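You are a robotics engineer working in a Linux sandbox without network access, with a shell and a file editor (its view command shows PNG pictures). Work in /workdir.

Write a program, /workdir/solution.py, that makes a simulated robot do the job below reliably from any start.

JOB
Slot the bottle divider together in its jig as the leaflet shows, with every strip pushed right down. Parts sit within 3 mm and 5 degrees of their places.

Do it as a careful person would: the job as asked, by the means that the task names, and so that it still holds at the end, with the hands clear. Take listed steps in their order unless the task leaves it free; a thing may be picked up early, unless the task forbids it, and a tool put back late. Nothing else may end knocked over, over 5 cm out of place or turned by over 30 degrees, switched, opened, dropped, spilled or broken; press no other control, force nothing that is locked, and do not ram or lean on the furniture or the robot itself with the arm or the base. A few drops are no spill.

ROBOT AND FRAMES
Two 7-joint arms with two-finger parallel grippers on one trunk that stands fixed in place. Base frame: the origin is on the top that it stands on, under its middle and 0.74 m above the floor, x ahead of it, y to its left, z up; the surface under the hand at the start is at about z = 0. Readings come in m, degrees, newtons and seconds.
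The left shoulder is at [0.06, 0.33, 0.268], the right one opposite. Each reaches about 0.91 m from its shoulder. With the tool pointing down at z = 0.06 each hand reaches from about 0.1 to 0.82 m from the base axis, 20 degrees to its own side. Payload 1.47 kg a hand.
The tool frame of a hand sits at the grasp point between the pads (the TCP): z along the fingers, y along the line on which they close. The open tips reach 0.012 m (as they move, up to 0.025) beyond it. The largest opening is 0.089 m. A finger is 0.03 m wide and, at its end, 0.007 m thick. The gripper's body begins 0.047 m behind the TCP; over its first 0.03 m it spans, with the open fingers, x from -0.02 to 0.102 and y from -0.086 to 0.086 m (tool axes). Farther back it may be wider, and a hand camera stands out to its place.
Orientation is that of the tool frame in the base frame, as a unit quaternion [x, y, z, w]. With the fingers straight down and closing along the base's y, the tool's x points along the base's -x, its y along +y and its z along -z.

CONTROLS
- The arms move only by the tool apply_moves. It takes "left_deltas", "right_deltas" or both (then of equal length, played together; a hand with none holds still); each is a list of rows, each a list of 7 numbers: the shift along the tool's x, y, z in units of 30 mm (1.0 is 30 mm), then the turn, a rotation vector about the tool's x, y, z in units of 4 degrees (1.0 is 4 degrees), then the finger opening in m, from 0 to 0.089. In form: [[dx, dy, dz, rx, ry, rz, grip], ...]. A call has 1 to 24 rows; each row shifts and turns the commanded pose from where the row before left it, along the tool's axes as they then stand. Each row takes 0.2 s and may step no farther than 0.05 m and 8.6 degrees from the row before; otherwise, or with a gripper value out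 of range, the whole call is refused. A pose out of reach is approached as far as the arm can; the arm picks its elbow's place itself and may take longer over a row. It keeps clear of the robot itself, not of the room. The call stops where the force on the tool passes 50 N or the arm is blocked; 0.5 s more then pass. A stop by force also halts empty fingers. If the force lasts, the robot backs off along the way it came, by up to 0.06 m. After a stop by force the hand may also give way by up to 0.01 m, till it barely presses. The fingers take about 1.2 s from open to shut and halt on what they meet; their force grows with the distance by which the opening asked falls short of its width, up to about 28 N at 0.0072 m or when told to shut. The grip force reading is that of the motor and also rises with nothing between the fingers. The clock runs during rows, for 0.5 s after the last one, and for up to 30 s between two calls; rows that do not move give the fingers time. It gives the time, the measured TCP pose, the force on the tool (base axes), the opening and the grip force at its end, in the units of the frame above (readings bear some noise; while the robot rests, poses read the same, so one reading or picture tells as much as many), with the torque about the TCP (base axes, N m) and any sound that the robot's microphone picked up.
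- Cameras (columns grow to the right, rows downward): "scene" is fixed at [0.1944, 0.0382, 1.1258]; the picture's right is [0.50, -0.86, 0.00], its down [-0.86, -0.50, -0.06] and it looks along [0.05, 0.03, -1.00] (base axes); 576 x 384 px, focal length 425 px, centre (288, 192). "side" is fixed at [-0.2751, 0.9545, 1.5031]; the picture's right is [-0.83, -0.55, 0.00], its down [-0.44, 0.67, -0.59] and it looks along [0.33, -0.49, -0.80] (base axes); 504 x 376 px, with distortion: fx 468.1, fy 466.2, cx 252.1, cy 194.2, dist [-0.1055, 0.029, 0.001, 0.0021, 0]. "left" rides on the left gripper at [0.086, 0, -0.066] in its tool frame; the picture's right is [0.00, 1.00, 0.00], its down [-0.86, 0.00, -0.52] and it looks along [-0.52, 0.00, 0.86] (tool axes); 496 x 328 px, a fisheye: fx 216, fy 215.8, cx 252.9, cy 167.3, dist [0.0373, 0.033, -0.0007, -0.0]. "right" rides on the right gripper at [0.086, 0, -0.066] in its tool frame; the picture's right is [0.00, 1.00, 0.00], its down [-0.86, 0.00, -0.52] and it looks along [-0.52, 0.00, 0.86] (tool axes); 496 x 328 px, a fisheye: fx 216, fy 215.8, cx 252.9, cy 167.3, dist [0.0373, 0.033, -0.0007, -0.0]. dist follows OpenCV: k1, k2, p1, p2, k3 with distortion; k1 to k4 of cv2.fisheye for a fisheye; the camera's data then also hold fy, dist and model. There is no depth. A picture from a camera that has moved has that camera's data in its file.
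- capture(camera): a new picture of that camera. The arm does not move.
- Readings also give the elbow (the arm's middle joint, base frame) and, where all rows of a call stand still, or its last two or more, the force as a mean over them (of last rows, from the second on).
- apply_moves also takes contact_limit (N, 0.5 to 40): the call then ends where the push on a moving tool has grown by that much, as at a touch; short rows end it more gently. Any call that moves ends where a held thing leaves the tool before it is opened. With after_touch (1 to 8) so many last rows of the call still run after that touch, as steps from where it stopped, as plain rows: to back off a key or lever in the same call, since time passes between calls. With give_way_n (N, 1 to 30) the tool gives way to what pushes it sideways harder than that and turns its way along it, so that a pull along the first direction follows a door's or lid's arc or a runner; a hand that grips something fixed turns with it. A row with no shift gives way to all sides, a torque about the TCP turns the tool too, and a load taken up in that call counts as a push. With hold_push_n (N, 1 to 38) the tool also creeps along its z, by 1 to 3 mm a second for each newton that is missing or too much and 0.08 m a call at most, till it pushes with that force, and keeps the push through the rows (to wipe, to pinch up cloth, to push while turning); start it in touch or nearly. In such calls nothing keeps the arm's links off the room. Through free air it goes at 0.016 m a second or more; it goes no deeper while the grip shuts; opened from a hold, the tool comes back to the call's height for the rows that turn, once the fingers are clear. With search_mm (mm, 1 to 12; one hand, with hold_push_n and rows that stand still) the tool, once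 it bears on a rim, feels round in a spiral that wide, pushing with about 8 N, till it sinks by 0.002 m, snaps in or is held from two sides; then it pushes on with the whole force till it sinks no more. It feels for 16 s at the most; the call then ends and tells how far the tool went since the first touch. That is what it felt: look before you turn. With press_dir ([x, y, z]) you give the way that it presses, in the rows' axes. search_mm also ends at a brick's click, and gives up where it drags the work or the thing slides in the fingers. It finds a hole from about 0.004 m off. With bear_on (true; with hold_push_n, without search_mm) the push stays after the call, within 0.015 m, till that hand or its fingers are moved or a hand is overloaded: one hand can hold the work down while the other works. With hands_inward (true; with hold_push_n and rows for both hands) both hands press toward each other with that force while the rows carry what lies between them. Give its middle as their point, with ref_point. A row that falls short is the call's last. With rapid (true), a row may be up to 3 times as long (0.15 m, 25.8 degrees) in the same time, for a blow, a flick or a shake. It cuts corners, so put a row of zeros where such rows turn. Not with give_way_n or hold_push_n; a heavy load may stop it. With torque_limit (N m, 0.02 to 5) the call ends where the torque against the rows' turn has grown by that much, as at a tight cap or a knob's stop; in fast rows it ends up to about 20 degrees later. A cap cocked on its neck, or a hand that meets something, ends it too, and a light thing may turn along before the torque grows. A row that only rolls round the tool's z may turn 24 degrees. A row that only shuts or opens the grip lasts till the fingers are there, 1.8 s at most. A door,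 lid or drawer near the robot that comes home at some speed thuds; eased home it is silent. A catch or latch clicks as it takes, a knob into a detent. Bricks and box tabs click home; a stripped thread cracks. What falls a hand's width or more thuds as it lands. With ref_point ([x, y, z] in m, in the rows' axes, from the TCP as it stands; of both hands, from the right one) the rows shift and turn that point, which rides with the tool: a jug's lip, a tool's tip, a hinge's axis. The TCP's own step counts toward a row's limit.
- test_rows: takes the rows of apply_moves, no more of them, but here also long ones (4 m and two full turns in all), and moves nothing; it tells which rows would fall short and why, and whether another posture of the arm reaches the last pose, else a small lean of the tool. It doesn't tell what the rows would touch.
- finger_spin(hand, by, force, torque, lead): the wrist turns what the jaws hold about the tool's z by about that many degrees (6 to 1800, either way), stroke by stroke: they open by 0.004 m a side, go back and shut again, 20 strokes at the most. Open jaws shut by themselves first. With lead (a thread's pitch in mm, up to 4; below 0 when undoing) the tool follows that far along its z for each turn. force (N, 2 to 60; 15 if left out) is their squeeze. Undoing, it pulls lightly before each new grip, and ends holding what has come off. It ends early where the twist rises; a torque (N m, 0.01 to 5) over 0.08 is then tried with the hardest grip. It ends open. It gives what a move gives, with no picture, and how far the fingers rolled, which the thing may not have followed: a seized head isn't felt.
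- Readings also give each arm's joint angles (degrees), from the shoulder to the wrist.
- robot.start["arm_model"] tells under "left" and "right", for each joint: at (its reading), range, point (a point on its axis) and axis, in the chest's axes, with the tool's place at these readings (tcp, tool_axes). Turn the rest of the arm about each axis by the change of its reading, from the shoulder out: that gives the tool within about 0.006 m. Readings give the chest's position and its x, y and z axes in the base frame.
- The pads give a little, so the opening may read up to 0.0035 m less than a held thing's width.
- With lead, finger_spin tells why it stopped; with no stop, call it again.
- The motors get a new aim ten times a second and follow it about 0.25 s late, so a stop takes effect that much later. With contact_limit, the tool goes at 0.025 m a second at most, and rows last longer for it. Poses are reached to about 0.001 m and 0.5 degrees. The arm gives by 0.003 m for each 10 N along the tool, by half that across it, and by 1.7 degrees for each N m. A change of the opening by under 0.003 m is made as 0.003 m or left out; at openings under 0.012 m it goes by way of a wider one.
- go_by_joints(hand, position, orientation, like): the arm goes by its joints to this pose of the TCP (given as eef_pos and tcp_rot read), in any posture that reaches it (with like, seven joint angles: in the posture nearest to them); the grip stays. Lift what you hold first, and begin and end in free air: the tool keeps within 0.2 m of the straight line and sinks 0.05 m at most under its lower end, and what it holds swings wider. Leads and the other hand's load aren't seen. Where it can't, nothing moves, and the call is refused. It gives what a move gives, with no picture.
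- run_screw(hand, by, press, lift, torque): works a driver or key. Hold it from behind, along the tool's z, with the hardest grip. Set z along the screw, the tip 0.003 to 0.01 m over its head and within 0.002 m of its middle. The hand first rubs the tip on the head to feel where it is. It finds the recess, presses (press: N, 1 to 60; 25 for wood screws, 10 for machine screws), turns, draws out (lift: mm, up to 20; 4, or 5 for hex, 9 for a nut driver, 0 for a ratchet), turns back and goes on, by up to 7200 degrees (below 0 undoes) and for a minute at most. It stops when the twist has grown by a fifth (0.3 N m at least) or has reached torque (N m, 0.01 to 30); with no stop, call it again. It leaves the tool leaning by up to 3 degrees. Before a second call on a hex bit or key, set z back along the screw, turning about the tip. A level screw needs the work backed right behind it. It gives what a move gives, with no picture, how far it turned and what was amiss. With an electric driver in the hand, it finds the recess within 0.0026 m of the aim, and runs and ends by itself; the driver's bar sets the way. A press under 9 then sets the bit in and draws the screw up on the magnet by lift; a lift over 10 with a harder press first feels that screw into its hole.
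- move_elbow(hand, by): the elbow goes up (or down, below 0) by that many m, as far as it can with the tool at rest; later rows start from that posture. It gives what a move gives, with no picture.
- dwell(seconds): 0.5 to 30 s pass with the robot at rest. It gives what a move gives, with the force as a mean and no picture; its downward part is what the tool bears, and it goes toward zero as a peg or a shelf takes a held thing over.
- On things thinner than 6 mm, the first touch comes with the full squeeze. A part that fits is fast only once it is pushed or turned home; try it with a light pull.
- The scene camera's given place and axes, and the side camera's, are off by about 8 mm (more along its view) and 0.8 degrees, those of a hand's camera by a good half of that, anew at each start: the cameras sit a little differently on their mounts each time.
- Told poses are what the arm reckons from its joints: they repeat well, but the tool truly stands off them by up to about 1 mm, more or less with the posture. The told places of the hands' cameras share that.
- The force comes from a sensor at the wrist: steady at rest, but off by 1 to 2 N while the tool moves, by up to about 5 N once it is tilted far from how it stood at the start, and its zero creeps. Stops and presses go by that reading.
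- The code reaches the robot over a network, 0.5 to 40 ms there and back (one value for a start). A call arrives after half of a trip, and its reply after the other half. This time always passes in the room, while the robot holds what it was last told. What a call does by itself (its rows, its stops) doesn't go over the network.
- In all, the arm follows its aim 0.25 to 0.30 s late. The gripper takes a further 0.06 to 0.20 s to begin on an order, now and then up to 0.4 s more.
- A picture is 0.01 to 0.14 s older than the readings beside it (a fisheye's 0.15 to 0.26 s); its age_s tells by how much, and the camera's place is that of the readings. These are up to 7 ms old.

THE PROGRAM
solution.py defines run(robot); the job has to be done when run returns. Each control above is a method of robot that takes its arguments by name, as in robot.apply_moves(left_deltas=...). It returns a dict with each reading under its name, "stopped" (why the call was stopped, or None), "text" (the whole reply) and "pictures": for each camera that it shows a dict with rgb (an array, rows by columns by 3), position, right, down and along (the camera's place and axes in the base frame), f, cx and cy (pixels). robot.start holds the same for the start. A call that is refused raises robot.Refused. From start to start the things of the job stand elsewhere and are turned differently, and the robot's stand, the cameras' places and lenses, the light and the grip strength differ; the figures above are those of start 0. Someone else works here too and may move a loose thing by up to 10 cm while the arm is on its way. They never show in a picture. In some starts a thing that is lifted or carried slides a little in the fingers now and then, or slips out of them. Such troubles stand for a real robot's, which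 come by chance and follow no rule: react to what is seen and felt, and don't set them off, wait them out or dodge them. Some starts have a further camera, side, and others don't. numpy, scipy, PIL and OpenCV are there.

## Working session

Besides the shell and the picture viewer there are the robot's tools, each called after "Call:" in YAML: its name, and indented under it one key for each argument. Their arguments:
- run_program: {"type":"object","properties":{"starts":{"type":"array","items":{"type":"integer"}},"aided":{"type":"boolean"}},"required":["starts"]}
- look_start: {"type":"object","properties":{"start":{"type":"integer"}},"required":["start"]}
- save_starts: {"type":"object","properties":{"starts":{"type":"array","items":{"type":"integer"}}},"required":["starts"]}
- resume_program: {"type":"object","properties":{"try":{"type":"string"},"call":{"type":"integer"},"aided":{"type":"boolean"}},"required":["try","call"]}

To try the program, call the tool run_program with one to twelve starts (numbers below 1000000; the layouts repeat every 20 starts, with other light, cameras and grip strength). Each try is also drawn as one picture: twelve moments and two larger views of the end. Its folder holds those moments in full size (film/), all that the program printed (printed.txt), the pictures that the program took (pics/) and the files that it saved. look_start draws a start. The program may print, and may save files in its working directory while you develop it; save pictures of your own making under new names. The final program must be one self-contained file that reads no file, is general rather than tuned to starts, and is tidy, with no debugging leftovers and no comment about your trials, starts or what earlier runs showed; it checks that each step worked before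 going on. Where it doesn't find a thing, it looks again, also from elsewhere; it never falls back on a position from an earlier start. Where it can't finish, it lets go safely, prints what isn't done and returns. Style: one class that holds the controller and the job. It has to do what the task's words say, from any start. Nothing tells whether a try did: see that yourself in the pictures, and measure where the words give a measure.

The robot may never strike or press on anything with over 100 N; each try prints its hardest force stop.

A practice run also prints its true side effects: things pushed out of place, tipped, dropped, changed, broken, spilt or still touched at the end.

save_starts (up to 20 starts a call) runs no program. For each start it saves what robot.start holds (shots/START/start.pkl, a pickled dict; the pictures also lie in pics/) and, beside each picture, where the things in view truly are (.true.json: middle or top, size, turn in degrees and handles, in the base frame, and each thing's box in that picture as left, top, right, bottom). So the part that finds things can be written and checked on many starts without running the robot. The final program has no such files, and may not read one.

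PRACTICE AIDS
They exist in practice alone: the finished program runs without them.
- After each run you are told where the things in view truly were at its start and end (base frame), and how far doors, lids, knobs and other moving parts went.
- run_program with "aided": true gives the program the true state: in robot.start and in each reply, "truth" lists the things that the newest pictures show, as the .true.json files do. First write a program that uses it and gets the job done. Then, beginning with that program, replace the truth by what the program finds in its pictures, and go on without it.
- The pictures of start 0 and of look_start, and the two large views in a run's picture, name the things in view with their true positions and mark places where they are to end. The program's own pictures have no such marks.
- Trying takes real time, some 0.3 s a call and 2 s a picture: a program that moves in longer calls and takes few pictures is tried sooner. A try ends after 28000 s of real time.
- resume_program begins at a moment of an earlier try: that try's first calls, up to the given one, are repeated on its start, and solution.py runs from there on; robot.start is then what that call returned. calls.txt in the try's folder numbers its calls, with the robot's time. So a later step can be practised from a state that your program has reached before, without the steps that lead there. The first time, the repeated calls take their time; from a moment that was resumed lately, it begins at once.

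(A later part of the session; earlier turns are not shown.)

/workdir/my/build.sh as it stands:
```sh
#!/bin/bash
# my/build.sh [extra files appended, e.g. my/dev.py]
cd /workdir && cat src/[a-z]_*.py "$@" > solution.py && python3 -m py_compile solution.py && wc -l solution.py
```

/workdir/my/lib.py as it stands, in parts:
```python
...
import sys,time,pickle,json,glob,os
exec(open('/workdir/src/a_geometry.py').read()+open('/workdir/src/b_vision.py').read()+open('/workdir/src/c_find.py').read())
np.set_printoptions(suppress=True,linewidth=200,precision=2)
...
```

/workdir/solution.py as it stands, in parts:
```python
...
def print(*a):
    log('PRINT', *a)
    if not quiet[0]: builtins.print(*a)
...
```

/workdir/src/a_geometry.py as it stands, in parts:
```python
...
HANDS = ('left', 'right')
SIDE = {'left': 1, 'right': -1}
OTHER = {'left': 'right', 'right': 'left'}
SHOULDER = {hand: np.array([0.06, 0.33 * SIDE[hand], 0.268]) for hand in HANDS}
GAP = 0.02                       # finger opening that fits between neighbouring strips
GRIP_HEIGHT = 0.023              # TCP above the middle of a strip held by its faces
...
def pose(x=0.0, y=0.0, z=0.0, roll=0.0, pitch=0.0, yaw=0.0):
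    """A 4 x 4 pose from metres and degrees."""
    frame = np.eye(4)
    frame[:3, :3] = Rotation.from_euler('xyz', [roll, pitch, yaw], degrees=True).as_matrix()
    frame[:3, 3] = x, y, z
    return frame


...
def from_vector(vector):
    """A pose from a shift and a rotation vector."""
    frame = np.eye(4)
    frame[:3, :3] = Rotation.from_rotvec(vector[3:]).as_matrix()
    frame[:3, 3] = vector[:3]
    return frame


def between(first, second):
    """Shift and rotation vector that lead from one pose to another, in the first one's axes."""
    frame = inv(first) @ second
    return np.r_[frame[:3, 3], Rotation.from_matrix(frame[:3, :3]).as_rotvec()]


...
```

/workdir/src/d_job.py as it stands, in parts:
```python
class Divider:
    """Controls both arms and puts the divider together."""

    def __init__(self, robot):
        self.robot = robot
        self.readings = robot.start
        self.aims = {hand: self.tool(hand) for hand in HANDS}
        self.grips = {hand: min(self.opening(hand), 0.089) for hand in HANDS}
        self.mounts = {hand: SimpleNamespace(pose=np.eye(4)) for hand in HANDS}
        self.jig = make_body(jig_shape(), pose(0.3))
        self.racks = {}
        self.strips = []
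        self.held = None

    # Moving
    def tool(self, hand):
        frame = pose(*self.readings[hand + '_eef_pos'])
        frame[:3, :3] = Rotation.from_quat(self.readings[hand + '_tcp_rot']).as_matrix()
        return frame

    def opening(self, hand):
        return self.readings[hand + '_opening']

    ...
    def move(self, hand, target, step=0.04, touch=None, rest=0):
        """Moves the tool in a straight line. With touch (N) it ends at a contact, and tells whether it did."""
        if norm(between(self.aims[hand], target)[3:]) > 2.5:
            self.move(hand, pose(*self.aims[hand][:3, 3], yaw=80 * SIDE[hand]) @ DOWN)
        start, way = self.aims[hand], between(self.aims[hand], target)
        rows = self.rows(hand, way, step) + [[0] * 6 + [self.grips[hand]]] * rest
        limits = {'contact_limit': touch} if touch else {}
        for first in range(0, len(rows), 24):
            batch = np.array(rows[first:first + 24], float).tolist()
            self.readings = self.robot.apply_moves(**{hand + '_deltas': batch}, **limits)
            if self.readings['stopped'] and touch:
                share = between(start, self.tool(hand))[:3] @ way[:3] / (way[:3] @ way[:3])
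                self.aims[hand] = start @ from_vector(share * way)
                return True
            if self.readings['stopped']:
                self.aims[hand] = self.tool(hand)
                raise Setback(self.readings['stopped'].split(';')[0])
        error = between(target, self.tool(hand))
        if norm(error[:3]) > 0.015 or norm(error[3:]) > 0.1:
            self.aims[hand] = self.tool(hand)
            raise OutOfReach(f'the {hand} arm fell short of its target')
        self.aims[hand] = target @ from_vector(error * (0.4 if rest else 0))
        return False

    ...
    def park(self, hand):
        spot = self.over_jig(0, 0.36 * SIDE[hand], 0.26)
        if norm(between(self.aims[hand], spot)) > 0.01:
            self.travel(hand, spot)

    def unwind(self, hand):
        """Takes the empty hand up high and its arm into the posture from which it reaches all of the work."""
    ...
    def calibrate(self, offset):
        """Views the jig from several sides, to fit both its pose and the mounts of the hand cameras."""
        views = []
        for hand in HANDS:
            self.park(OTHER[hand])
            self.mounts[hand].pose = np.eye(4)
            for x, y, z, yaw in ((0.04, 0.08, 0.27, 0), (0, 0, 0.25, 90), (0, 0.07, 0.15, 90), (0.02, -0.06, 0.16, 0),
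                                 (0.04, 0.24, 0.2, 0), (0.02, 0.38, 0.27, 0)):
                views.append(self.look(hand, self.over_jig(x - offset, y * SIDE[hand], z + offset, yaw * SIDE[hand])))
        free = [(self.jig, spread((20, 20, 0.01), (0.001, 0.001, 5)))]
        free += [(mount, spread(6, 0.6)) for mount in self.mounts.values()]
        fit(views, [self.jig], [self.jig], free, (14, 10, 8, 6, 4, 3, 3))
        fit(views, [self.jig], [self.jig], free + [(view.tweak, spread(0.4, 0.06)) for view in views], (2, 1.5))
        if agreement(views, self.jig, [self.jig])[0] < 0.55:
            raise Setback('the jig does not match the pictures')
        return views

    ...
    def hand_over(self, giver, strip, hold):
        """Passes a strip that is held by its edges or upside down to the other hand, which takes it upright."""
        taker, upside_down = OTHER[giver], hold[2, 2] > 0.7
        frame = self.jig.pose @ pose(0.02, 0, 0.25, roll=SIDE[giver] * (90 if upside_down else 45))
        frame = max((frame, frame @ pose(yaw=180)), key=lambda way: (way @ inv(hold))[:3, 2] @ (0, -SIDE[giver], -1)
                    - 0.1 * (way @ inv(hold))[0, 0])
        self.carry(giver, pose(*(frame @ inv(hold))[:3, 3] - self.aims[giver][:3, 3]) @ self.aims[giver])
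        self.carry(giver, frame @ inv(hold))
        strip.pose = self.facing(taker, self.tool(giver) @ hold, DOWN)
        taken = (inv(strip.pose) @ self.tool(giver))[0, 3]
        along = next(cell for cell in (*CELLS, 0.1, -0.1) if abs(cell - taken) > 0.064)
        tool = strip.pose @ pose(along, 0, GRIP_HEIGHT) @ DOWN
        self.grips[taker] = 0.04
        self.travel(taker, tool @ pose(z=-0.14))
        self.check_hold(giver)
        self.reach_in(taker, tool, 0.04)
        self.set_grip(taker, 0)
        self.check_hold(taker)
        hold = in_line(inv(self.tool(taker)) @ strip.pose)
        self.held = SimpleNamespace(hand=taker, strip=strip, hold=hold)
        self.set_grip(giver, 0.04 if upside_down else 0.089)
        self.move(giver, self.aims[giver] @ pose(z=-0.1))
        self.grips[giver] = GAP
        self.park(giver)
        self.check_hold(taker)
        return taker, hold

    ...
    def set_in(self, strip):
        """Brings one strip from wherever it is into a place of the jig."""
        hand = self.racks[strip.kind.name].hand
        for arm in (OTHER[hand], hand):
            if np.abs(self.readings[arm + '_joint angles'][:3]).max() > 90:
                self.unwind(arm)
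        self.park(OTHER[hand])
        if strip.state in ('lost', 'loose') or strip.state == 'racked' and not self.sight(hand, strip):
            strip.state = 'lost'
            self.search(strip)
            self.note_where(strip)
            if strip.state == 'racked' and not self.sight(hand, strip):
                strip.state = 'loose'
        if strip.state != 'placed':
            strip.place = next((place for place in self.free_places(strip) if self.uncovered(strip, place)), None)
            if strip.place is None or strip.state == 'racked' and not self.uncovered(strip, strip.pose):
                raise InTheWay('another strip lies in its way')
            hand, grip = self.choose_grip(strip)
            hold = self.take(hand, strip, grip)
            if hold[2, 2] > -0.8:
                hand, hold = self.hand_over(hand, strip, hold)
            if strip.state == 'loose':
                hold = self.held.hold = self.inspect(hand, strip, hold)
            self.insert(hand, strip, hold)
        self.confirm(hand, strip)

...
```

```bash
cd /workdir && python3 - <<'E'
p='src/d_job.py';s=open(p).read()
def rep(a,b):
    global s
    assert s.count(a)==1,a
    s=s.replace(a,b)
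rep("""        for arm in (OTHER[hand], hand):
            if np.abs(self.readings[arm + '_joint angles'][:3]).max() > 90:
                self.unwind(arm)
        self.park(OTHER[hand])
""","""        self.park(OTHER[hand])
        self.unwind(hand)
""")
rep('''    """Controls both arms and puts the divider together."""
''','''    """Controls both arms and puts the divider together.

    A strip is 'racked', 'lost' (to be searched for), 'loose' (found astray),
    'placed' (in its place but unchecked) or 'seated' (checked to be right down).
    """
''')
rep("""        self.aims = {hand: self.tool(hand) for hand in HANDS}
        self.grips = {hand: min(self.opening(hand), 0.089) for hand in HANDS}
        self.mounts = {hand: SimpleNamespace(pose=np.eye(4)) for hand in HANDS}
""","""        self.aims = {hand: self.tool(hand) for hand in HANDS}                       # commanded tool poses
        self.grips = {hand: min(self.opening(hand), WIDEST) for hand in HANDS}      # commanded openings
        self.mounts = {hand: SimpleNamespace(pose=np.eye(4)) for hand in HANDS}     # errors of the hand cameras
""")
s=s.replace("0.089","WIDEST")
rep("""        frame = max((frame, frame @ pose(yaw=180)), key=lambda way: (way @ inv(hold))[:3, 2] @ (0, -SIDE[giver], -1)
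                    - 0.1 * (way @ inv(hold))[0, 0])
""","""
        def ease(way):
            \"\"\"The giver's fingers should point down and inward, with its camera towards the robot.\"\"\"
            giving = way @ inv(hold)
            return giving[:3, 2] @ (0, -SIDE[giver], -1) - 0.1 * giving[0, 0]

        frame = max((frame, frame @ pose(yaw=180)), key=ease)
""")
rep("""        if norm(between(self.aims[hand], target)[3:]) > 2.5:
            self.move""","""        if norm(between(self.aims[hand], target)[3:]) > 2.5:
            # A half turn goes the way round for which the wrist has room.
            self.move""")
rep("""        self.aims[hand] = target @ from_vector(error * (0.4 if rest else 0))
""","""        # At rest the arm's aim settles part of the way towards where the tool stands.
        self.aims[hand] = target @ from_vector(error * (0.4 if rest else 0))
""")
open(p,'w').write(s)
p='src/a_geometry.py';s=open(p).read()
rep("""GAP = 0.02   ""","""WIDEST = 0.089                   # largest finger opening
GAP = 0.02   """)
open(p,'w').write(s)
E
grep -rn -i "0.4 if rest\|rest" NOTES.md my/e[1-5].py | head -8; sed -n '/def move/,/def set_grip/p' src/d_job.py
```

```text
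    def move(self, hand, target, step=0.04, touch=None, rest=0):
        """Moves the tool in a straight line. With touch (N) it ends at a contact, and tells whether it did."""
        if norm(between(self.aims[hand], target)[3:]) > 2.5:
            # A half turn goes the way round for which the wrist has room.
            self.move(hand, pose(*self.aims[hand][:3, 3], yaw=80 * SIDE[hand]) @ DOWN)
        start, way = self.aims[hand], between(self.aims[hand], target)
        rows = self.rows(hand, way, step) + [[0] * 6 + [self.grips[hand]]] * rest
        limits = {'contact_limit': touch} if touch else {}
        for first in range(0, len(rows), 24):
            batch = np.array(rows[first:first + 24], float).tolist()
            self.readings = self.robot.apply_moves(**{hand + '_deltas': batch}, **limits)
            if self.readings['stopped'] and touch:
                share = between(start, self.tool(hand))[:3] @ way[:3] / (way[:3] @ way[:3])
                self.aims[hand] = start @ from_vector(share * way)
                return True
            if self.readings['stopped']:
                self.aims[hand] = self.tool(hand)
                raise Setback(self.readings['stopped'].split(';')[0])
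        error = between(target, self.tool(hand))
        if norm(error[:3]) > 0.015 or norm(error[3:]) > 0.1:
            self.aims[hand] = self.tool(hand)
            raise OutOfReach(f'the {hand} arm fell short of its target')
        # At rest the arm's aim settles part of the way towards where the tool stands.
        self.aims[hand] = target @ from_vector(error * (0.4 if rest else 0))
        return False

    def approach(self, hand, target):
        """Comes down on the target in stages, each of which takes out the error that the last one left."""
        for height in (0.012, 0.006, 0):
            self.move(hand, pose(z=height) @ target)
            self.aims[hand] = self.tool(hand)

    def set_grip(self, hand, opening):
```

```bash
cd /workdir && sed -i "s/# At rest the arm's aim settles part of the way towards where the tool stands./# Part of the error that is left at rest is made up for in the next move./" src/d_job.py && my/build.sh && awk 'length>120{print FILENAME": "FNR": "length}' solution.py; grep -n -i -E "open\(|pickle|truth|debug|start [0-9]|runs?/|TODO" solution.py; cp solution.py my/final_v1.py; md5sum solution.py
```

```text
1334 solution.py
d9ef6b181e8ddd1fb0c21d38f1b0a789  solution.py
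```

Call:
run_program:
  starts: [110,111,112,113,114,115,116,117,118,119,120,124]

```text
start 110: the program ran to its end; ended at 639 s after 361 calls; force stops 0; side effects: none; picture: runs/021_start110/film.png
truly, at the start (base frame, m): long divider strip middle [0.375, 0.359, 0.047], turned 0.0 degrees; long divider strip middle [0.375, 0.322, 0.047], turned 0.0 degrees; long divider strip middle [0.375, 0.285, 0.047], turned 0.0 degrees; long divider strip middle [0.375, 0.248, 0.047], turned 0.0 degrees; long divider strip middle [0.375, 0.211, 0.047], turned 0.0 degrees; short divider strip middle [0.335, -0.267, 0.047], turned 0.0 degrees; short divider strip middle [0.335, -0.303, 0.047], turned 0.0 degrees; short divider strip middle [0.335, -0.339, 0.047], turned 0.0 degrees; short divider strip middle [0.335, -0.375, 0.047], turned 0.0 degrees; short divider strip middle [0.335, -0.411, 0.047], turned 0.0 degrees; short divider strip middle [0.335, -0.447, 0.047], turned 0.0 degrees; short divider strip middle [0.335, -0.483, 0.047], turned 0.0 degrees; leaflet middle [0.633, -0.047, 0.133], turned -82.0 degrees
truly, at the end (base frame, m): long divider strip middle [0.24, -0.03, 0.047], turned 90.0 degrees; long divider strip middle [0.285, -0.03, 0.047], turned 90.0 degrees; long divider strip middle [0.33, -0.03, 0.047], turned 90.0 degrees; long divider strip middle [0.375, -0.03, 0.047], turned 90.0 degrees; long divider strip middle [0.42, -0.03, 0.047], turned 90.0 degrees; short divider strip middle [0.33, 0.105, 0.047], turned 0.0 degrees; short divider strip middle [0.33, 0.06, 0.047], turned 0.0 degrees; short divider strip middle [0.33, 0.015, 0.047], turned 0.0 degrees; short divider strip middle [0.33, -0.03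, 0.047], turned 0.0 degrees; short divider strip middle [0.33, -0.075, 0.047], turned 0.0 degrees; short divider strip middle [0.33, -0.12, 0.047], turned 0.0 degrees; short divider strip middle [0.331, -0.165, 0.047], turned 0.0 degrees
Setback with a short strip: stopped in row 3 (right hand): the held thing left the tool.
The divider is together, with every strip right down.

start 111: the program ran to its end; ended at 712 s after 399 calls; force stops 0; side effects: none; picture: runs/021_start111/film.png
truly, at the start (base frame, m): long divider strip middle [0.38, 0.309, 0.047], turned 0.0 degrees; long divider strip middle [0.375, 0.272, 0.047], turned 0.0 degrees; long divider strip middle [0.375, 0.235, 0.047], turned 0.0 degrees; long divider strip middle [0.375, 0.198, 0.047], turned 0.0 degrees; long divider strip middle [0.375, 0.161, 0.047], turned 0.0 degrees; short divider strip middle [0.335, -0.317, 0.047], turned 0.0 degrees; short divider strip middle [0.335, -0.353, 0.047], turned 0.0 degrees; short divider strip middle [0.335, -0.389, 0.047], turned 0.0 degrees; short divider strip middle [0.335, -0.425, 0.047], turned 0.0 degrees; short divider strip middle [0.335, -0.461, 0.047], turned 0.0 degrees; short divider strip middle [0.335, -0.497, 0.047], turned 0.0 degrees; short divider strip middle [0.335, -0.533, 0.047], turned 0.0 degrees; leaflet middle [0.604, -0.21, 0.133], turned -91.0 degrees
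truly, at the end (base frame, m): long divider strip middle [0.24, -0.079, 0.047], turned 90.0 degrees; long divider strip middle [0.285, -0.079, 0.047], turned 90.0 degrees; long divider strip middle [0.33, -0.079, 0.047], turned 90.0 degrees; long divider strip middle [0.375, -0.079, 0.047], turned 90.0 degrees; long divider strip middle [0.42, -0.079, 0.047], turned 90.0 degrees; short divider strip middle [0.33, 0.055, 0.047], turned 0.0 degrees; short divider strip middle [0.33, 0.011, 0.047], turned 0.0 degrees; short divider strip middle [0.33, -0.034, 0.047], turned 0.0 degrees; short divider strip middle [0.33, -0.079, 0.047], turned 0.0 degrees; short divider strip middle [0.33, -0.124, 0.047], turned 0.0 degrees; short divider strip middle [0.33, -0.169, 0.047], turned 0.0 degrees; short divider strip middle [0.33, -0.214, 0.047], turned 0.0 degrees; leaflet middle [0.604, -0.21, 0.133], turned -91.0 degrees
Setback with a long strip: stopped in row 3 (left hand): the held thing left the tool.
Setback with a short strip: stopped in row 3 (right hand): the held thing left the tool.
The divider is together, with every strip right down.

start 112: the program ran to its end; ended at 639 s after 363 calls; force stops 0; side effects: none; picture: runs/021_start112/film.png
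truly, at the start (base frame, m): long divider strip middle [0.325, 0.359, 0.047], turned 0.0 degrees; long divider strip middle [0.325, 0.322, 0.047], turned 0.0 degrees; long divider strip middle [0.325, 0.285, 0.047], turned 0.0 degrees; long divider strip middle [0.325, 0.248, 0.047], turned 0.0 degrees; long divider strip middle [0.325, 0.211, 0.047], turned 0.0 degrees; short divider strip middle [0.285, -0.267, 0.047], turned 0.0 degrees; short divider strip middle [0.285, -0.303, 0.047], turned 0.0 degrees; short divider strip middle [0.285, -0.339, 0.047], turned 0.0 degrees; short divider strip middle [0.285, -0.375, 0.047], turned 0.0 degrees; short divider strip middle [0.285, -0.411, 0.047], turned 0.0 degrees; short divider strip middle [0.285, -0.447, 0.047], turned 0.0 degrees; short divider strip middle [0.285, -0.483, 0.047], turned 0.0 degrees; leaflet middle [0.561, -0.09, 0.133], turned -83.0 degrees
truly, at the end (base frame, m): long divider strip middle [0.19, -0.03, 0.047], turned 90.0 degrees; long divider strip middle [0.235, -0.03, 0.047], turned 90.0 degrees; long divider strip middle [0.28, -0.03, 0.047], turned 90.0 degrees; long divider strip middle [0.325, -0.03, 0.047], turned 90.0 degrees; long divider strip middle [0.37, -0.03, 0.047], turned 90.0 degrees; short divider strip middle [0.28, 0.105, 0.047], turned 0.0 degrees; short divider strip middle [0.28, 0.06, 0.047], turned 0.0 degrees; short divider strip middle [0.28, 0.015, 0.047], turned 0.0 degrees; short divider strip middle [0.28, -0.03, 0.047], turned 0.0 degrees; short divider strip middle [0.28, -0.075, 0.047], turned 0.0 degrees; short divider strip middle [0.28, -0.121, 0.047], turned 0.0 degrees; short divider strip middle [0.28, -0.166, 0.047], turned 0.0 degrees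; leaflet middle [0.561, -0.09, 0.133], turned -83.0 degrees
Setback with a short strip: stopped in row 3 (right hand): the held thing left the tool.
The divider is together, with every strip right down.

start 113: the program ran to its end; ended at 573 s after 318 calls; force stops 0; side effects: none; picture: runs/021_start113/film.png
truly, at the start (base frame, m): long divider strip middle [0.375, 0.359, 0.047], turned 0.0 degrees; long divider strip middle [0.375, 0.322, 0.047], turned 0.0 degrees; long divider strip middle [0.375, 0.285, 0.047], turned 0.0 degrees; long divider strip middle [0.375, 0.248, 0.047], turned 0.0 degrees; long divider strip middle [0.375, 0.211, 0.047], turned 0.0 degrees; short divider strip middle [0.335, -0.267, 0.047], turned 0.0 degrees; short divider strip middle [0.335, -0.303, 0.047], turned 0.0 degrees; short divider strip middle [0.335, -0.339, 0.047], turned 0.0 degrees; short divider strip middle [0.335, -0.375, 0.047], turned 0.0 degrees; short divider strip middle [0.335, -0.411, 0.047], turned 0.0 degrees; short divider strip middle [0.335, -0.447, 0.047], turned 0.0 degrees; short divider strip middle [0.335, -0.483, 0.047], turned 0.0 degrees; leaflet middle [0.624, -0.039, 0.133], turned -89.0 degrees
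truly, at the end (base frame, m): long divider strip middle [0.24, -0.03, 0.047], turned 90.0 degrees; long divider strip middle [0.285, -0.03, 0.047], turned 90.0 degrees; long divider strip middle [0.33, -0.03, 0.047], turned 90.0 degrees; long divider strip middle [0.375, -0.03, 0.047], turned 90.0 degrees; long divider strip middle [0.42, -0.03, 0.047], turned 90.0 degrees; short divider strip middle [0.33, 0.105, 0.047], turned 0.0 degrees; short divider strip middle [0.33, 0.061, 0.047], turned 0.0 degrees; short divider strip middle [0.33, 0.015, 0.047], turned 0.0 degrees; short divider strip middle [0.33, -0.03, 0.047], turned 0.0 degrees; short divider strip middle [0.33, -0.075, 0.047], turned 0.0 degrees; short divider strip middle [0.33, -0.12, 0.047], turned 0.0 degrees; short divider strip middle [0.33, -0.165, 0.047], turned 0.0 degrees
The divider is together, with every strip right down.

start 114: the program ran to its end; ended at 570 s after 316 calls; force stops 0; side effects: none; picture: runs/021_start114/film.png
truly, at the start (base frame, m): long divider strip middle [0.375, 0.359, 0.047], turned 0.0 degrees; long divider strip middle [0.375, 0.322, 0.047], turned 0.0 degrees; long divider strip middle [0.375, 0.285, 0.047], turned 0.0 degrees; long divider strip middle [0.375, 0.248, 0.047], turned 0.0 degrees; long divider strip middle [0.375, 0.211, 0.047], turned 0.0 degrees; short divider strip middle [0.335, -0.267, 0.047], turned 0.0 degrees; short divider strip middle [0.335, -0.303, 0.047], turned 0.0 degrees; short divider strip middle [0.335, -0.339, 0.047], turned 0.0 degrees; short divider strip middle [0.335, -0.375, 0.047], turned 0.0 degrees; short divider strip middle [0.335, -0.411, 0.047], turned 0.0 degrees; short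 divider strip middle [0.335, -0.447, 0.047], turned 0.0 degrees; short divider strip middle [0.335, -0.483, 0.047], turned 0.0 degrees; leaflet middle [0.615, -0.075, 0.133], turned -83.0 degrees
truly, at the end (base frame, m): long divider strip middle [0.24, -0.03, 0.047], turned 90.0 degrees; long divider strip middle [0.285, -0.03, 0.047], turned 90.0 degrees; long divider strip middle [0.33, -0.03, 0.047], turned 90.0 degrees; long divider strip middle [0.375, -0.03, 0.047], turned 90.0 degrees; long divider strip middle [0.42, -0.029, 0.047], turned 90.0 degrees; short divider strip middle [0.33, 0.105, 0.047], turned 0.0 degrees; short divider strip middle [0.33, 0.06, 0.047], turned 0.0 degrees; short divider strip middle [0.33, 0.015, 0.047], turned 0.0 degrees; short divider strip middle [0.33, -0.03, 0.047], turned 0.0 degrees; short divider strip middle [0.331, -0.075, 0.047], turned 0.0 degrees; short divider strip middle [0.331, -0.12, 0.047], turned 0.0 degrees; short divider strip middle [0.331, -0.165, 0.047], turned 0.0 degrees
The divider is together, with every strip right down.

start 115: the program ran to its end; ended at 568 s after 316 calls; force stops 0; side effects: none; picture: runs/021_start115/film.png
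truly, at the start (base frame, m): long divider strip middle [0.325, 0.359, 0.047], turned 0.0 degrees; long divider strip middle [0.325, 0.322, 0.047], turned 0.0 degrees; long divider strip middle [0.325, 0.285, 0.047], turned 0.0 degrees; long divider strip middle [0.325, 0.248, 0.047], turned 0.0 degrees; long divider strip middle [0.325, 0.211, 0.047], turned 0.0 degrees; short divider strip middle [0.285, -0.267, 0.047], turned 0.0 degrees; short divider strip middle [0.285, -0.303, 0.047], turned 0.0 degrees; short divider strip middle [0.285, -0.339, 0.047], turned 0.0 degrees; short divider strip middle [0.285, -0.375, 0.047], turned 0.0 degrees; short divider strip middle [0.285, -0.411, 0.047], turned 0.0 degrees; short divider strip middle [0.285, -0.447, 0.047], turned 0.0 degrees; short divider strip middle [0.285, -0.483, 0.047], turned 0.0 degrees; leaflet middle [0.555, -0.108, 0.133], turned -85.0 degrees
truly, at the end (base frame, m): long divider strip middle [0.19, -0.03, 0.047], turned 90.0 degrees; long divider strip middle [0.235, -0.03, 0.047], turned 90.0 degrees; long divider strip middle [0.28, -0.03, 0.047], turned 90.0 degrees; long divider strip middle [0.325, -0.03, 0.047], turned 90.0 degrees; long divider strip middle [0.371, -0.029, 0.047], turned 90.0 degrees; short divider strip middle [0.28, 0.105, 0.047], turned 0.0 degrees; short divider strip middle [0.281, 0.06, 0.047], turned 0.0 degrees; short divider strip middle [0.281, 0.015, 0.047], turned 0.0 degrees; short divider strip middle [0.281, -0.03, 0.047], turned 0.0 degrees; short divider strip middle [0.28, -0.075, 0.047], turned 0.0 degrees; short divider strip middle [0.281, -0.12, 0.047], turned 0.0 degrees; short divider strip middle [0.281, -0.165, 0.047], turned 0.0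 degrees; leaflet middle [0.555, -0.108, 0.133], turned -85.0 degrees
The divider is together, with every strip right down.

start 116: the program ran to its end; ended at 587 s after 321 calls; force stops 0; side effects: none; picture: runs/021_start116/film.png
truly, at the start (base frame, m): long divider strip middle [0.375, 0.359, 0.047], turned 0.0 degrees; long divider strip middle [0.375, 0.322, 0.047], turned 0.0 degrees; long divider strip middle [0.375, 0.285, 0.047], turned 0.0 degrees; long divider strip middle [0.375, 0.248, 0.047], turned 0.0 degrees; long divider strip middle [0.375, 0.211, 0.047], turned 0.0 degrees; short divider strip middle [0.335, -0.267, 0.047], turned 0.0 degrees; short divider strip middle [0.335, -0.303, 0.047], turned 0.0 degrees; short divider strip middle [0.335, -0.339, 0.047], turned 0.0 degrees; short divider strip middle [0.335, -0.375, 0.047], turned 0.0 degrees; short divider strip middle [0.335, -0.411, 0.047], turned 0.0 degrees; short divider strip middle [0.335, -0.447, 0.047], turned 0.0 degrees; short divider strip middle [0.335, -0.483, 0.047], turned 0.0 degrees; leaflet middle [0.604, -0.059, 0.133], turned -88.0 degrees
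truly, at the end (base frame, m): long divider strip middle [0.24, -0.03, 0.047], turned 90.0 degrees; long divider strip middle [0.285, -0.03, 0.047], turned 90.0 degrees; long divider strip middle [0.33, -0.03, 0.047], turned 90.0 degrees; long divider strip middle [0.375, -0.03, 0.047], turned 90.0 degrees; long divider strip middle [0.42, -0.029, 0.047], turned 90.0 degrees; short divider strip middle [0.33, 0.105, 0.047], turned 0.0 degrees; short divider strip middle [0.33, 0.06, 0.047], turned 0.0 degrees; short divider strip middle [0.33, 0.015, 0.047], turned 0.0 degrees; short divider strip middle [0.33, -0.03, 0.047], turned 0.0 degrees; short divider strip middle [0.33, -0.075, 0.047], turned 0.0 degrees; short divider strip middle [0.33, -0.12, 0.047], turned 0.0 degrees; short divider strip middle [0.33, -0.165, 0.047], turned 0.0 degrees
The divider is together, with every strip right down.

start 117: the program ran to its end; ended at 575 s after 317 calls; force stops 0; side effects: none; picture: runs/021_start117/film.png
truly, at the start (base frame, m): long divider strip middle [0.375, 0.409, 0.047], turned 0.0 degrees; long divider strip middle [0.375, 0.372, 0.047], turned 0.0 degrees; long divider strip middle [0.375, 0.335, 0.047], turned 0.0 degrees; long divider strip middle [0.375, 0.298, 0.047], turned 0.0 degrees; long divider strip middle [0.375, 0.261, 0.047], turned 0.0 degrees; short divider strip middle [0.335, -0.217, 0.047], turned 0.0 degrees; short divider strip middle [0.335, -0.253, 0.047], turned 0.0 degrees; short divider strip middle [0.335, -0.289, 0.047], turned 0.0 degrees; short divider strip middle [0.335, -0.325, 0.047], turned 0.0 degrees; short divider strip middle [0.335, -0.361, 0.047], turned 0.0 degrees; short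 divider strip middle [0.335, -0.397, 0.047], turned 0.0 degrees; short divider strip middle [0.335, -0.433, 0.047], turned 0.0 degrees; leaflet middle [0.632, -0.008, 0.133], turned -85.0 degrees
truly, at the end (base frame, m): long divider strip middle [0.24, 0.02, 0.047], turned 90.0 degrees; long divider strip middle [0.285, 0.02, 0.047], turned 90.0 degrees; long divider strip middle [0.33, 0.02, 0.047], turned 90.0 degrees; long divider strip middle [0.375, 0.02, 0.047], turned 90.0 degrees; long divider strip middle [0.42, 0.019, 0.047], turned 90.0 degrees; short divider strip middle [0.33, 0.155, 0.047], turned 0.0 degrees; short divider strip middle [0.33, 0.11, 0.047], turned 0.0 degrees; short divider strip middle [0.33, 0.065, 0.047], turned 0.0 degrees; short divider strip middle [0.33, 0.02, 0.047], turned 0.0 degrees; short divider strip middle [0.33, -0.025, 0.047], turned 0.0 degrees; short divider strip middle [0.33, -0.07, 0.047], turned 0.0 degrees; short divider strip middle [0.331, -0.115, 0.047], turned 0.0 degrees
The divider is together, with every strip right down.

start 118: the program ran to its end; ended at 577 s after 317 calls; force stops 0; side effects: none; picture: runs/021_start118/film.png
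truly, at the start (base frame, m): long divider strip middle [0.325, 0.409, 0.047], turned 0.0 degrees; long divider strip middle [0.325, 0.372, 0.047], turned 0.0 degrees; long divider strip middle [0.325, 0.335, 0.047], turned 0.0 degrees; long divider strip middle [0.325, 0.298, 0.047], turned 0.0 degrees; long divider strip middle [0.325, 0.261, 0.047], turned 0.0 degrees; short divider strip middle [0.285, -0.217, 0.047], turned 0.0 degrees; short divider strip middle [0.285, -0.253, 0.047], turned 0.0 degrees; short divider strip middle [0.285, -0.289, 0.047], turned 0.0 degrees; short divider strip middle [0.285, -0.325, 0.047], turned 0.0 degrees; short divider strip middle [0.285, -0.361, 0.047], turned 0.0 degrees; short divider strip middle [0.285, -0.397, 0.047], turned 0.0 degrees; short divider strip middle [0.285, -0.433, 0.047], turned 0.0 degrees; leaflet middle [0.536, -0.061, 0.133], turned -90.0 degrees
truly, at the end (base frame, m): long divider strip middle [0.19, 0.02, 0.047], turned 90.0 degrees; long divider strip middle [0.235, 0.02, 0.047], turned 90.0 degrees; long divider strip middle [0.28, 0.02, 0.047], turned 90.0 degrees; long divider strip middle [0.325, 0.02, 0.047], turned 90.0 degrees; long divider strip middle [0.37, 0.02, 0.047], turned 90.0 degrees; short divider strip middle [0.28, 0.155, 0.047], turned 0.0 degrees; short divider strip middle [0.28, 0.11, 0.047], turned 0.0 degrees; short divider strip middle [0.28, 0.065, 0.047], turned 0.0 degrees; short divider strip middle [0.28, 0.02, 0.047], turned 0.0 degrees; short divider strip middle [0.279, -0.025, 0.047], turned 0.0 degrees; short divider strip middle [0.279, -0.07, 0.047], turned 0.0 degrees; short divider strip middle [0.279, -0.115, 0.047], turned 0.0 degrees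; leaflet middle [0.536, -0.061, 0.133], turned -90.0 degrees
The divider is together, with every strip right down.

start 119: the program ran to its end; ended at 594 s after 320 calls; force stops 0; side effects: none; picture: runs/021_start119/film.png
truly, at the start (base frame, m): long divider strip middle [0.375, 0.309, 0.047], turned 0.0 degrees; long divider strip middle [0.375, 0.272, 0.047], turned 0.0 degrees; long divider strip middle [0.375, 0.235, 0.047], turned 0.0 degrees; long divider strip middle [0.375, 0.198, 0.047], turned 0.0 degrees; long divider strip middle [0.375, 0.161, 0.047], turned 0.0 degrees; short divider strip middle [0.335, -0.317, 0.047], turned 0.0 degrees; short divider strip middle [0.335, -0.353, 0.047], turned 0.0 degrees; short divider strip middle [0.335, -0.389, 0.047], turned 0.0 degrees; short divider strip middle [0.335, -0.425, 0.047], turned 0.0 degrees; short divider strip middle [0.335, -0.461, 0.047], turned 0.0 degrees; short divider strip middle [0.335, -0.497, 0.047], turned 0.0 degrees; short divider strip middle [0.335, -0.533, 0.047], turned 0.0 degrees; leaflet middle [0.621, -0.172, 0.133], turned -94.0 degrees
truly, at the end (base frame, m): long divider strip middle [0.24, -0.079, 0.047], turned 90.0 degrees; long divider strip middle [0.285, -0.079, 0.047], turned 90.0 degrees; long divider strip middle [0.33, -0.079, 0.047], turned 90.0 degrees; long divider strip middle [0.375, -0.079, 0.047], turned 90.0 degrees; long divider strip middle [0.42, -0.079, 0.047], turned 90.0 degrees; short divider strip middle [0.331, 0.056, 0.047], turned 0.0 degrees; short divider strip middle [0.331, 0.011, 0.047], turned 0.0 degrees; short divider strip middle [0.331, -0.034, 0.047], turned 0.0 degrees; short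 divider strip middle [0.331, -0.079, 0.047], turned 0.0 degrees; short divider strip middle [0.33, -0.124, 0.047], turned 0.0 degrees; short divider strip middle [0.331, -0.169, 0.047], turned 0.0 degrees; short divider strip middle [0.331, -0.214, 0.047], turned 0.0 degrees; leaflet middle [0.621, -0.172, 0.133], turned -94.0 degrees
The divider is together, with every strip right down.

start 120: the program ran to its end; ended at 648 s after 358 calls; force stops 0; side effects: none; picture: runs/021_start120/film.png
truly, at the start (base frame, m): long divider strip middle [0.325, 0.459, 0.047], turned 0.0 degrees; long divider strip middle [0.325, 0.422, 0.047], turned 0.0 degrees; long divider strip middle [0.325, 0.385, 0.047], turned 0.0 degrees; long divider strip middle [0.325, 0.348, 0.047], turned 0.0 degrees; long divider strip middle [0.325, 0.311, 0.047], turned 0.0 degrees; short divider strip middle [0.285, -0.167, 0.047], turned 0.0 degrees; short divider strip middle [0.285, -0.203, 0.047], turned 0.0 degrees; short divider strip middle [0.285, -0.239, 0.047], turned 0.0 degrees; short divider strip middle [0.285, -0.275, 0.047], turned 0.0 degrees; short divider strip middle [0.285, -0.311, 0.047], turned 0.0 degrees; short divider strip middle [0.285, -0.347, 0.047], turned 0.0 degrees; short divider strip middle [0.285, -0.383, 0.047], turned 0.0 degrees; leaflet middle [0.571, 0.028, 0.133], turned -93.0 degrees
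truly, at the end (base frame, m): long divider strip middle [0.19, 0.071, 0.047], turned 90.0 degrees; long divider strip middle [0.235, 0.071, 0.047], turned 90.0 degrees; long divider strip middle [0.28, 0.071, 0.047], turned 90.0 degrees; long divider strip middle [0.325, 0.071, 0.047], turned 90.0 degrees; long divider strip middle [0.37, 0.071, 0.047], turned 90.0 degrees; short divider strip middle [0.28, 0.206, 0.047], turned 0.0 degrees; short divider strip middle [0.28, 0.161, 0.047], turned 0.0 degrees; short divider strip middle [0.28, 0.116, 0.047], turned 0.0 degrees; short divider strip middle [0.28, 0.07, 0.047], turned 0.0 degrees; short divider strip middle [0.28, 0.026, 0.047], turned 0.0 degrees; short divider strip middle [0.28, -0.019, 0.047], turned 0.0 degrees; short divider strip middle [0.28, -0.064, 0.047], turned 0.0 degrees
Setback with a long strip: stopped in row 3 (left hand): the held thing left the tool.
The divider is together, with every strip right down.

start 124: the program ran to its end; ended at 584 s after 317 calls; force stops 0; side effects: none; picture: runs/021_start124/film.png
truly, at the start (base frame, m): long divider strip middle [0.375, 0.359, 0.047], turned 0.0 degrees; long divider strip middle [0.375, 0.322, 0.047], turned 0.0 degrees; long divider strip middle [0.375, 0.285, 0.047], turned 0.0 degrees; long divider strip middle [0.375, 0.248, 0.047], turned 0.0 degrees; long divider strip middle [0.375, 0.211, 0.047], turned 0.0 degrees; short divider strip middle [0.335, -0.267, 0.047], turned 0.0 degrees; short divider strip middle [0.335, -0.303, 0.047], turned 0.0 degrees; short divider strip middle [0.335, -0.339, 0.047], turned 0.0 degrees; short divider strip middle [0.335, -0.375, 0.047], turned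 0.0 degrees; short divider strip middle [0.335, -0.411, 0.047], turned 0.0 degrees; short divider strip middle [0.335, -0.447, 0.047], turned 0.0 degrees; short divider strip middle [0.335, -0.483, 0.047], turned 0.0 degrees; leaflet middle [0.626, -0.039, 0.133], turned -100.0 degrees
truly, at the end (base frame, m): long divider strip middle [0.24, -0.029, 0.047], turned 90.0 degrees; long divider strip middle [0.285, -0.029, 0.047], turned 90.0 degrees; long divider strip middle [0.33, -0.029, 0.047], turned 90.0 degrees; long divider strip middle [0.375, -0.029, 0.047], turned 90.0 degrees; long divider strip middle [0.42, -0.029, 0.047], turned 90.0 degrees; short divider strip middle [0.33, 0.106, 0.047], turned 0.0 degrees; short divider strip middle [0.33, 0.061, 0.047], turned 0.0 degrees; short divider strip middle [0.33, 0.015, 0.047], turned 0.0 degrees; short divider strip middle [0.33, -0.029, 0.047], turned 0.0 degrees; short divider strip middle [0.33, -0.075, 0.047], turned 0.0 degrees; short divider strip middle [0.33, -0.119, 0.047], turned 0.0 degrees; short divider strip middle [0.33, -0.164, 0.047], turned 0.0 degrees
The divider is together, with every strip right down.
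```

```bash
cd /workdir; my/build.sh my/dev.py my/drop2.py
```

```text
1494 solution.py
```

Call:
run_program:
  starts: [46,49,52,55]
  aided: true

```text
start 46: the program ran to its end; ended at 1379 s after 727 calls; force stops 0; side effects: none; picture: runs/022_start46/film.png
truly, at the start (base frame, m): long divider strip middle [0.325, 0.409, 0.047], turned 0.0 degrees; long divider strip middle [0.325, 0.372, 0.047], turned 0.0 degrees; long divider strip middle [0.325, 0.335, 0.047], turned 0.0 degrees; long divider strip middle [0.325, 0.298, 0.047], turned 0.0 degrees; long divider strip middle [0.325, 0.261, 0.047], turned 0.0 degrees; short divider strip middle [0.285, -0.217, 0.047], turned 0.0 degrees; short divider strip middle [0.285, -0.253, 0.047], turned 0.0 degrees; short divider strip middle [0.285, -0.289, 0.047], turned 0.0 degrees; short divider strip middle [0.285, -0.325, 0.047], turned 0.0 degrees; short divider strip middle [0.285, -0.361, 0.047], turned 0.0 degrees; short divider strip middle [0.285, -0.397, 0.047], turned 0.0 degrees; short divider strip middle [0.285, -0.433, 0.047], turned 0.0 degrees; leaflet middle [0.589, -0.103, 0.133], turned -88.0 degrees
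truly, at the end (base frame, m): long divider strip middle [0.19, 0.02, 0.047], turned -90.0 degrees; long divider strip middle [0.235, 0.02, 0.047], turned 90.0 degrees; long divider strip middle [0.28, 0.02, 0.047], turned 90.0 degrees; long divider strip middle [0.325, 0.02, 0.047], turned 90.0 degrees; long divider strip middle [0.37, 0.02, 0.047], turned 90.0 degrees; short divider strip middle [0.28, 0.155, 0.047], turned 0.0 degrees; short divider strip middle [0.28, 0.11, 0.047], turned 0.0 degrees; short divider strip middle [0.28, 0.065, 0.047], turned 0.0 degrees; short divider strip middle [0.28, 0.02, 0.047], turned 0.0 degrees; short divider strip middle [0.28, -0.025, 0.047], turned 0.0 degrees; short divider strip middle [0.28, -0.07, 0.047], turned 0.0 degrees; short divider strip middle [0.28, -0.116, 0.047], turned 0.0 degrees; leaflet middle [0.589, -0.103, 0.133], turned -88.0 degrees
ssssssssssss

start 49: the program ran to its end; ended at 1141 s after 598 calls; force stops 0; side effects: none; picture: runs/022_start49/film.png
truly, at the start (base frame, m): long divider strip middle [0.375, 0.359, 0.047], turned 0.0 degrees; long divider strip middle [0.375, 0.322, 0.047], turned 0.0 degrees; long divider strip middle [0.375, 0.285, 0.047], turned 0.0 degrees; long divider strip middle [0.375, 0.248, 0.047], turned 0.0 degrees; long divider strip middle [0.375, 0.211, 0.047], turned 0.0 degrees; short divider strip middle [0.335, -0.267, 0.047], turned 0.0 degrees; short divider strip middle [0.335, -0.303, 0.047], turned 0.0 degrees; short divider strip middle [0.335, -0.339, 0.047], turned 0.0 degrees; short divider strip middle [0.335, -0.375, 0.047], turned 0.0 degrees; short divider strip middle [0.335, -0.411, 0.047], turned 0.0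 degrees; short divider strip middle [0.335, -0.447, 0.047], turned 0.0 degrees; short divider strip middle [0.335, -0.483, 0.047], turned 0.0 degrees; leaflet middle [0.61, -0.122, 0.133], turned -84.0 degrees
truly, at the end (base frame, m): long divider strip middle [0.24, -0.03, 0.047], turned 90.0 degrees; long divider strip middle [0.285, -0.029, 0.047], turned 90.0 degrees; long divider strip middle [0.33, -0.029, 0.047], turned 90.0 degrees; long divider strip middle [0.375, -0.029, 0.047], turned 90.0 degrees; long divider strip middle [0.42, -0.029, 0.047], turned -90.0 degrees; short divider strip middle [0.33, 0.105, 0.047], turned 0.0 degrees; short divider strip middle [0.33, 0.06, 0.047], turned 0.0 degrees; short divider strip middle [0.33, 0.015, 0.047], turned 0.0 degrees; short divider strip middle [0.33, -0.03, 0.047], turned 0.0 degrees; short divider strip middle [0.33, -0.075, 0.047], turned 0.0 degrees; short divider strip middle [0.33, -0.12, 0.047], turned 0.0 degrees; short divider strip middle [0.33, -0.165, 0.047], turned 0.0 degrees; leaflet middle [0.612, -0.125, 0.133], turned -84.0 degrees
ssssssssssss

start 52: the program ran to its end; ended at 1082 s after 568 calls; force stops 0; side effects: none; picture: runs/022_start52/film.png
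truly, at the start (base frame, m): long divider strip middle [0.325, 0.359, 0.047], turned 0.0 degrees; long divider strip middle [0.325, 0.322, 0.047], turned 0.0 degrees; long divider strip middle [0.325, 0.285, 0.047], turned 0.0 degrees; long divider strip middle [0.325, 0.248, 0.047], turned 0.0 degrees; long divider strip middle [0.325, 0.211, 0.047], turned 0.0 degrees; short divider strip middle [0.285, -0.267, 0.047], turned 0.0 degrees; short divider strip middle [0.285, -0.303, 0.047], turned 0.0 degrees; short divider strip middle [0.285, -0.339, 0.047], turned 0.0 degrees; short divider strip middle [0.285, -0.375, 0.047], turned 0.0 degrees; short divider strip middle [0.285, -0.411, 0.047], turned 0.0 degrees; short divider strip middle [0.285, -0.447, 0.047], turned 0.0 degrees; short divider strip middle [0.285, -0.483, 0.047], turned 0.0 degrees; leaflet middle [0.561, -0.09, 0.133], turned -83.0 degrees
truly, at the end (base frame, m): long divider strip middle [0.19, -0.03, 0.047], turned -90.0 degrees; long divider strip middle [0.235, -0.03, 0.047], turned 90.0 degrees; long divider strip middle [0.28, -0.03, 0.047], turned 90.0 degrees; long divider strip middle [0.325, -0.03, 0.047], turned 90.0 degrees; long divider strip middle [0.37, -0.029, 0.047], turned 90.0 degrees; short divider strip middle [0.28, 0.105, 0.047], turned 0.0 degrees; short divider strip middle [0.28, 0.06, 0.047], turned 0.0 degrees; short divider strip middle [0.28, 0.015, 0.047], turned 0.0 degrees; short divider strip middle [0.28, -0.03, 0.047], turned 0.0 degrees; short divider strip middle [0.28, -0.075, 0.047], turned 0.0 degrees; short divider strip middle [0.28, -0.12, 0.047], turned 0.0 degrees; short divider strip middle [0.28, -0.165, 0.047], turned 0.0 degrees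; leaflet middle [0.561, -0.09, 0.133], turned -83.0 degrees
ssssssssssss

start 55: the program ran to its end; ended at 1113 s after 586 calls; force stops 0; side effects: none; picture: runs/022_start55/film.png
truly, at the start (base frame, m): long divider strip middle [0.325, 0.359, 0.047], turned 0.0 degrees; long divider strip middle [0.325, 0.322, 0.047], turned 0.0 degrees; long divider strip middle [0.325, 0.285, 0.047], turned 0.0 degrees; long divider strip middle [0.325, 0.248, 0.047], turned 0.0 degrees; long divider strip middle [0.325, 0.211, 0.047], turned 0.0 degrees; short divider strip middle [0.285, -0.267, 0.047], turned 0.0 degrees; short divider strip middle [0.285, -0.303, 0.047], turned 0.0 degrees; short divider strip middle [0.285, -0.339, 0.047], turned 0.0 degrees; short divider strip middle [0.285, -0.375, 0.047], turned 0.0 degrees; short divider strip middle [0.285, -0.411, 0.047], turned 0.0 degrees; short divider strip middle [0.285, -0.447, 0.047], turned 0.0 degrees; short divider strip middle [0.285, -0.483, 0.047], turned 0.0 degrees; leaflet middle [0.555, -0.108, 0.133], turned -85.0 degrees
truly, at the end (base frame, m): long divider strip middle [0.19, -0.029, 0.047], turned -90.0 degrees; long divider strip middle [0.235, -0.029, 0.047], turned 90.0 degrees; long divider strip middle [0.28, -0.029, 0.047], turned 90.0 degrees; long divider strip middle [0.325, -0.029, 0.047], turned 90.0 degrees; long divider strip middle [0.37, -0.029, 0.047], turned -90.0 degrees; short divider strip middle [0.28, -0.164, 0.047], turned 0.0 degrees; short divider strip middle [0.28, 0.106, 0.047], turned 0.0 degrees; short divider strip middle [0.28, -0.075, 0.047], turned 0.0 degrees; short divider strip middle [0.28, 0.061, 0.047],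 turned 0.0 degrees; short divider strip middle [0.28, 0.015, 0.047], turned 0.0 degrees; short divider strip middle [0.28, -0.03, 0.047], turned 0.0 degrees; short divider strip middle [0.28, -0.119, 0.047], turned 0.0 degrees; leaflet middle [0.556, -0.109, 0.133], turned -85.0 degrees
ssssssssssss
```

```bash
cd /workdir && my/build.sh && wc -l solution.py && md5sum solution.py my/final_v1.py && python -c "import ast;ast.parse(open('solution.py').read());print('ok')" && grep -n "open(\|truth\|pickle\|imwrite\|\.save" solution.py | head
```

```text
1334 solution.py
1334 solution.py
d9ef6b181e8ddd1fb0c21d38f1b0a789  solution.py
d9ef6b181e8ddd1fb0c21d38f1b0a789  my/final_v1.py
ok
```

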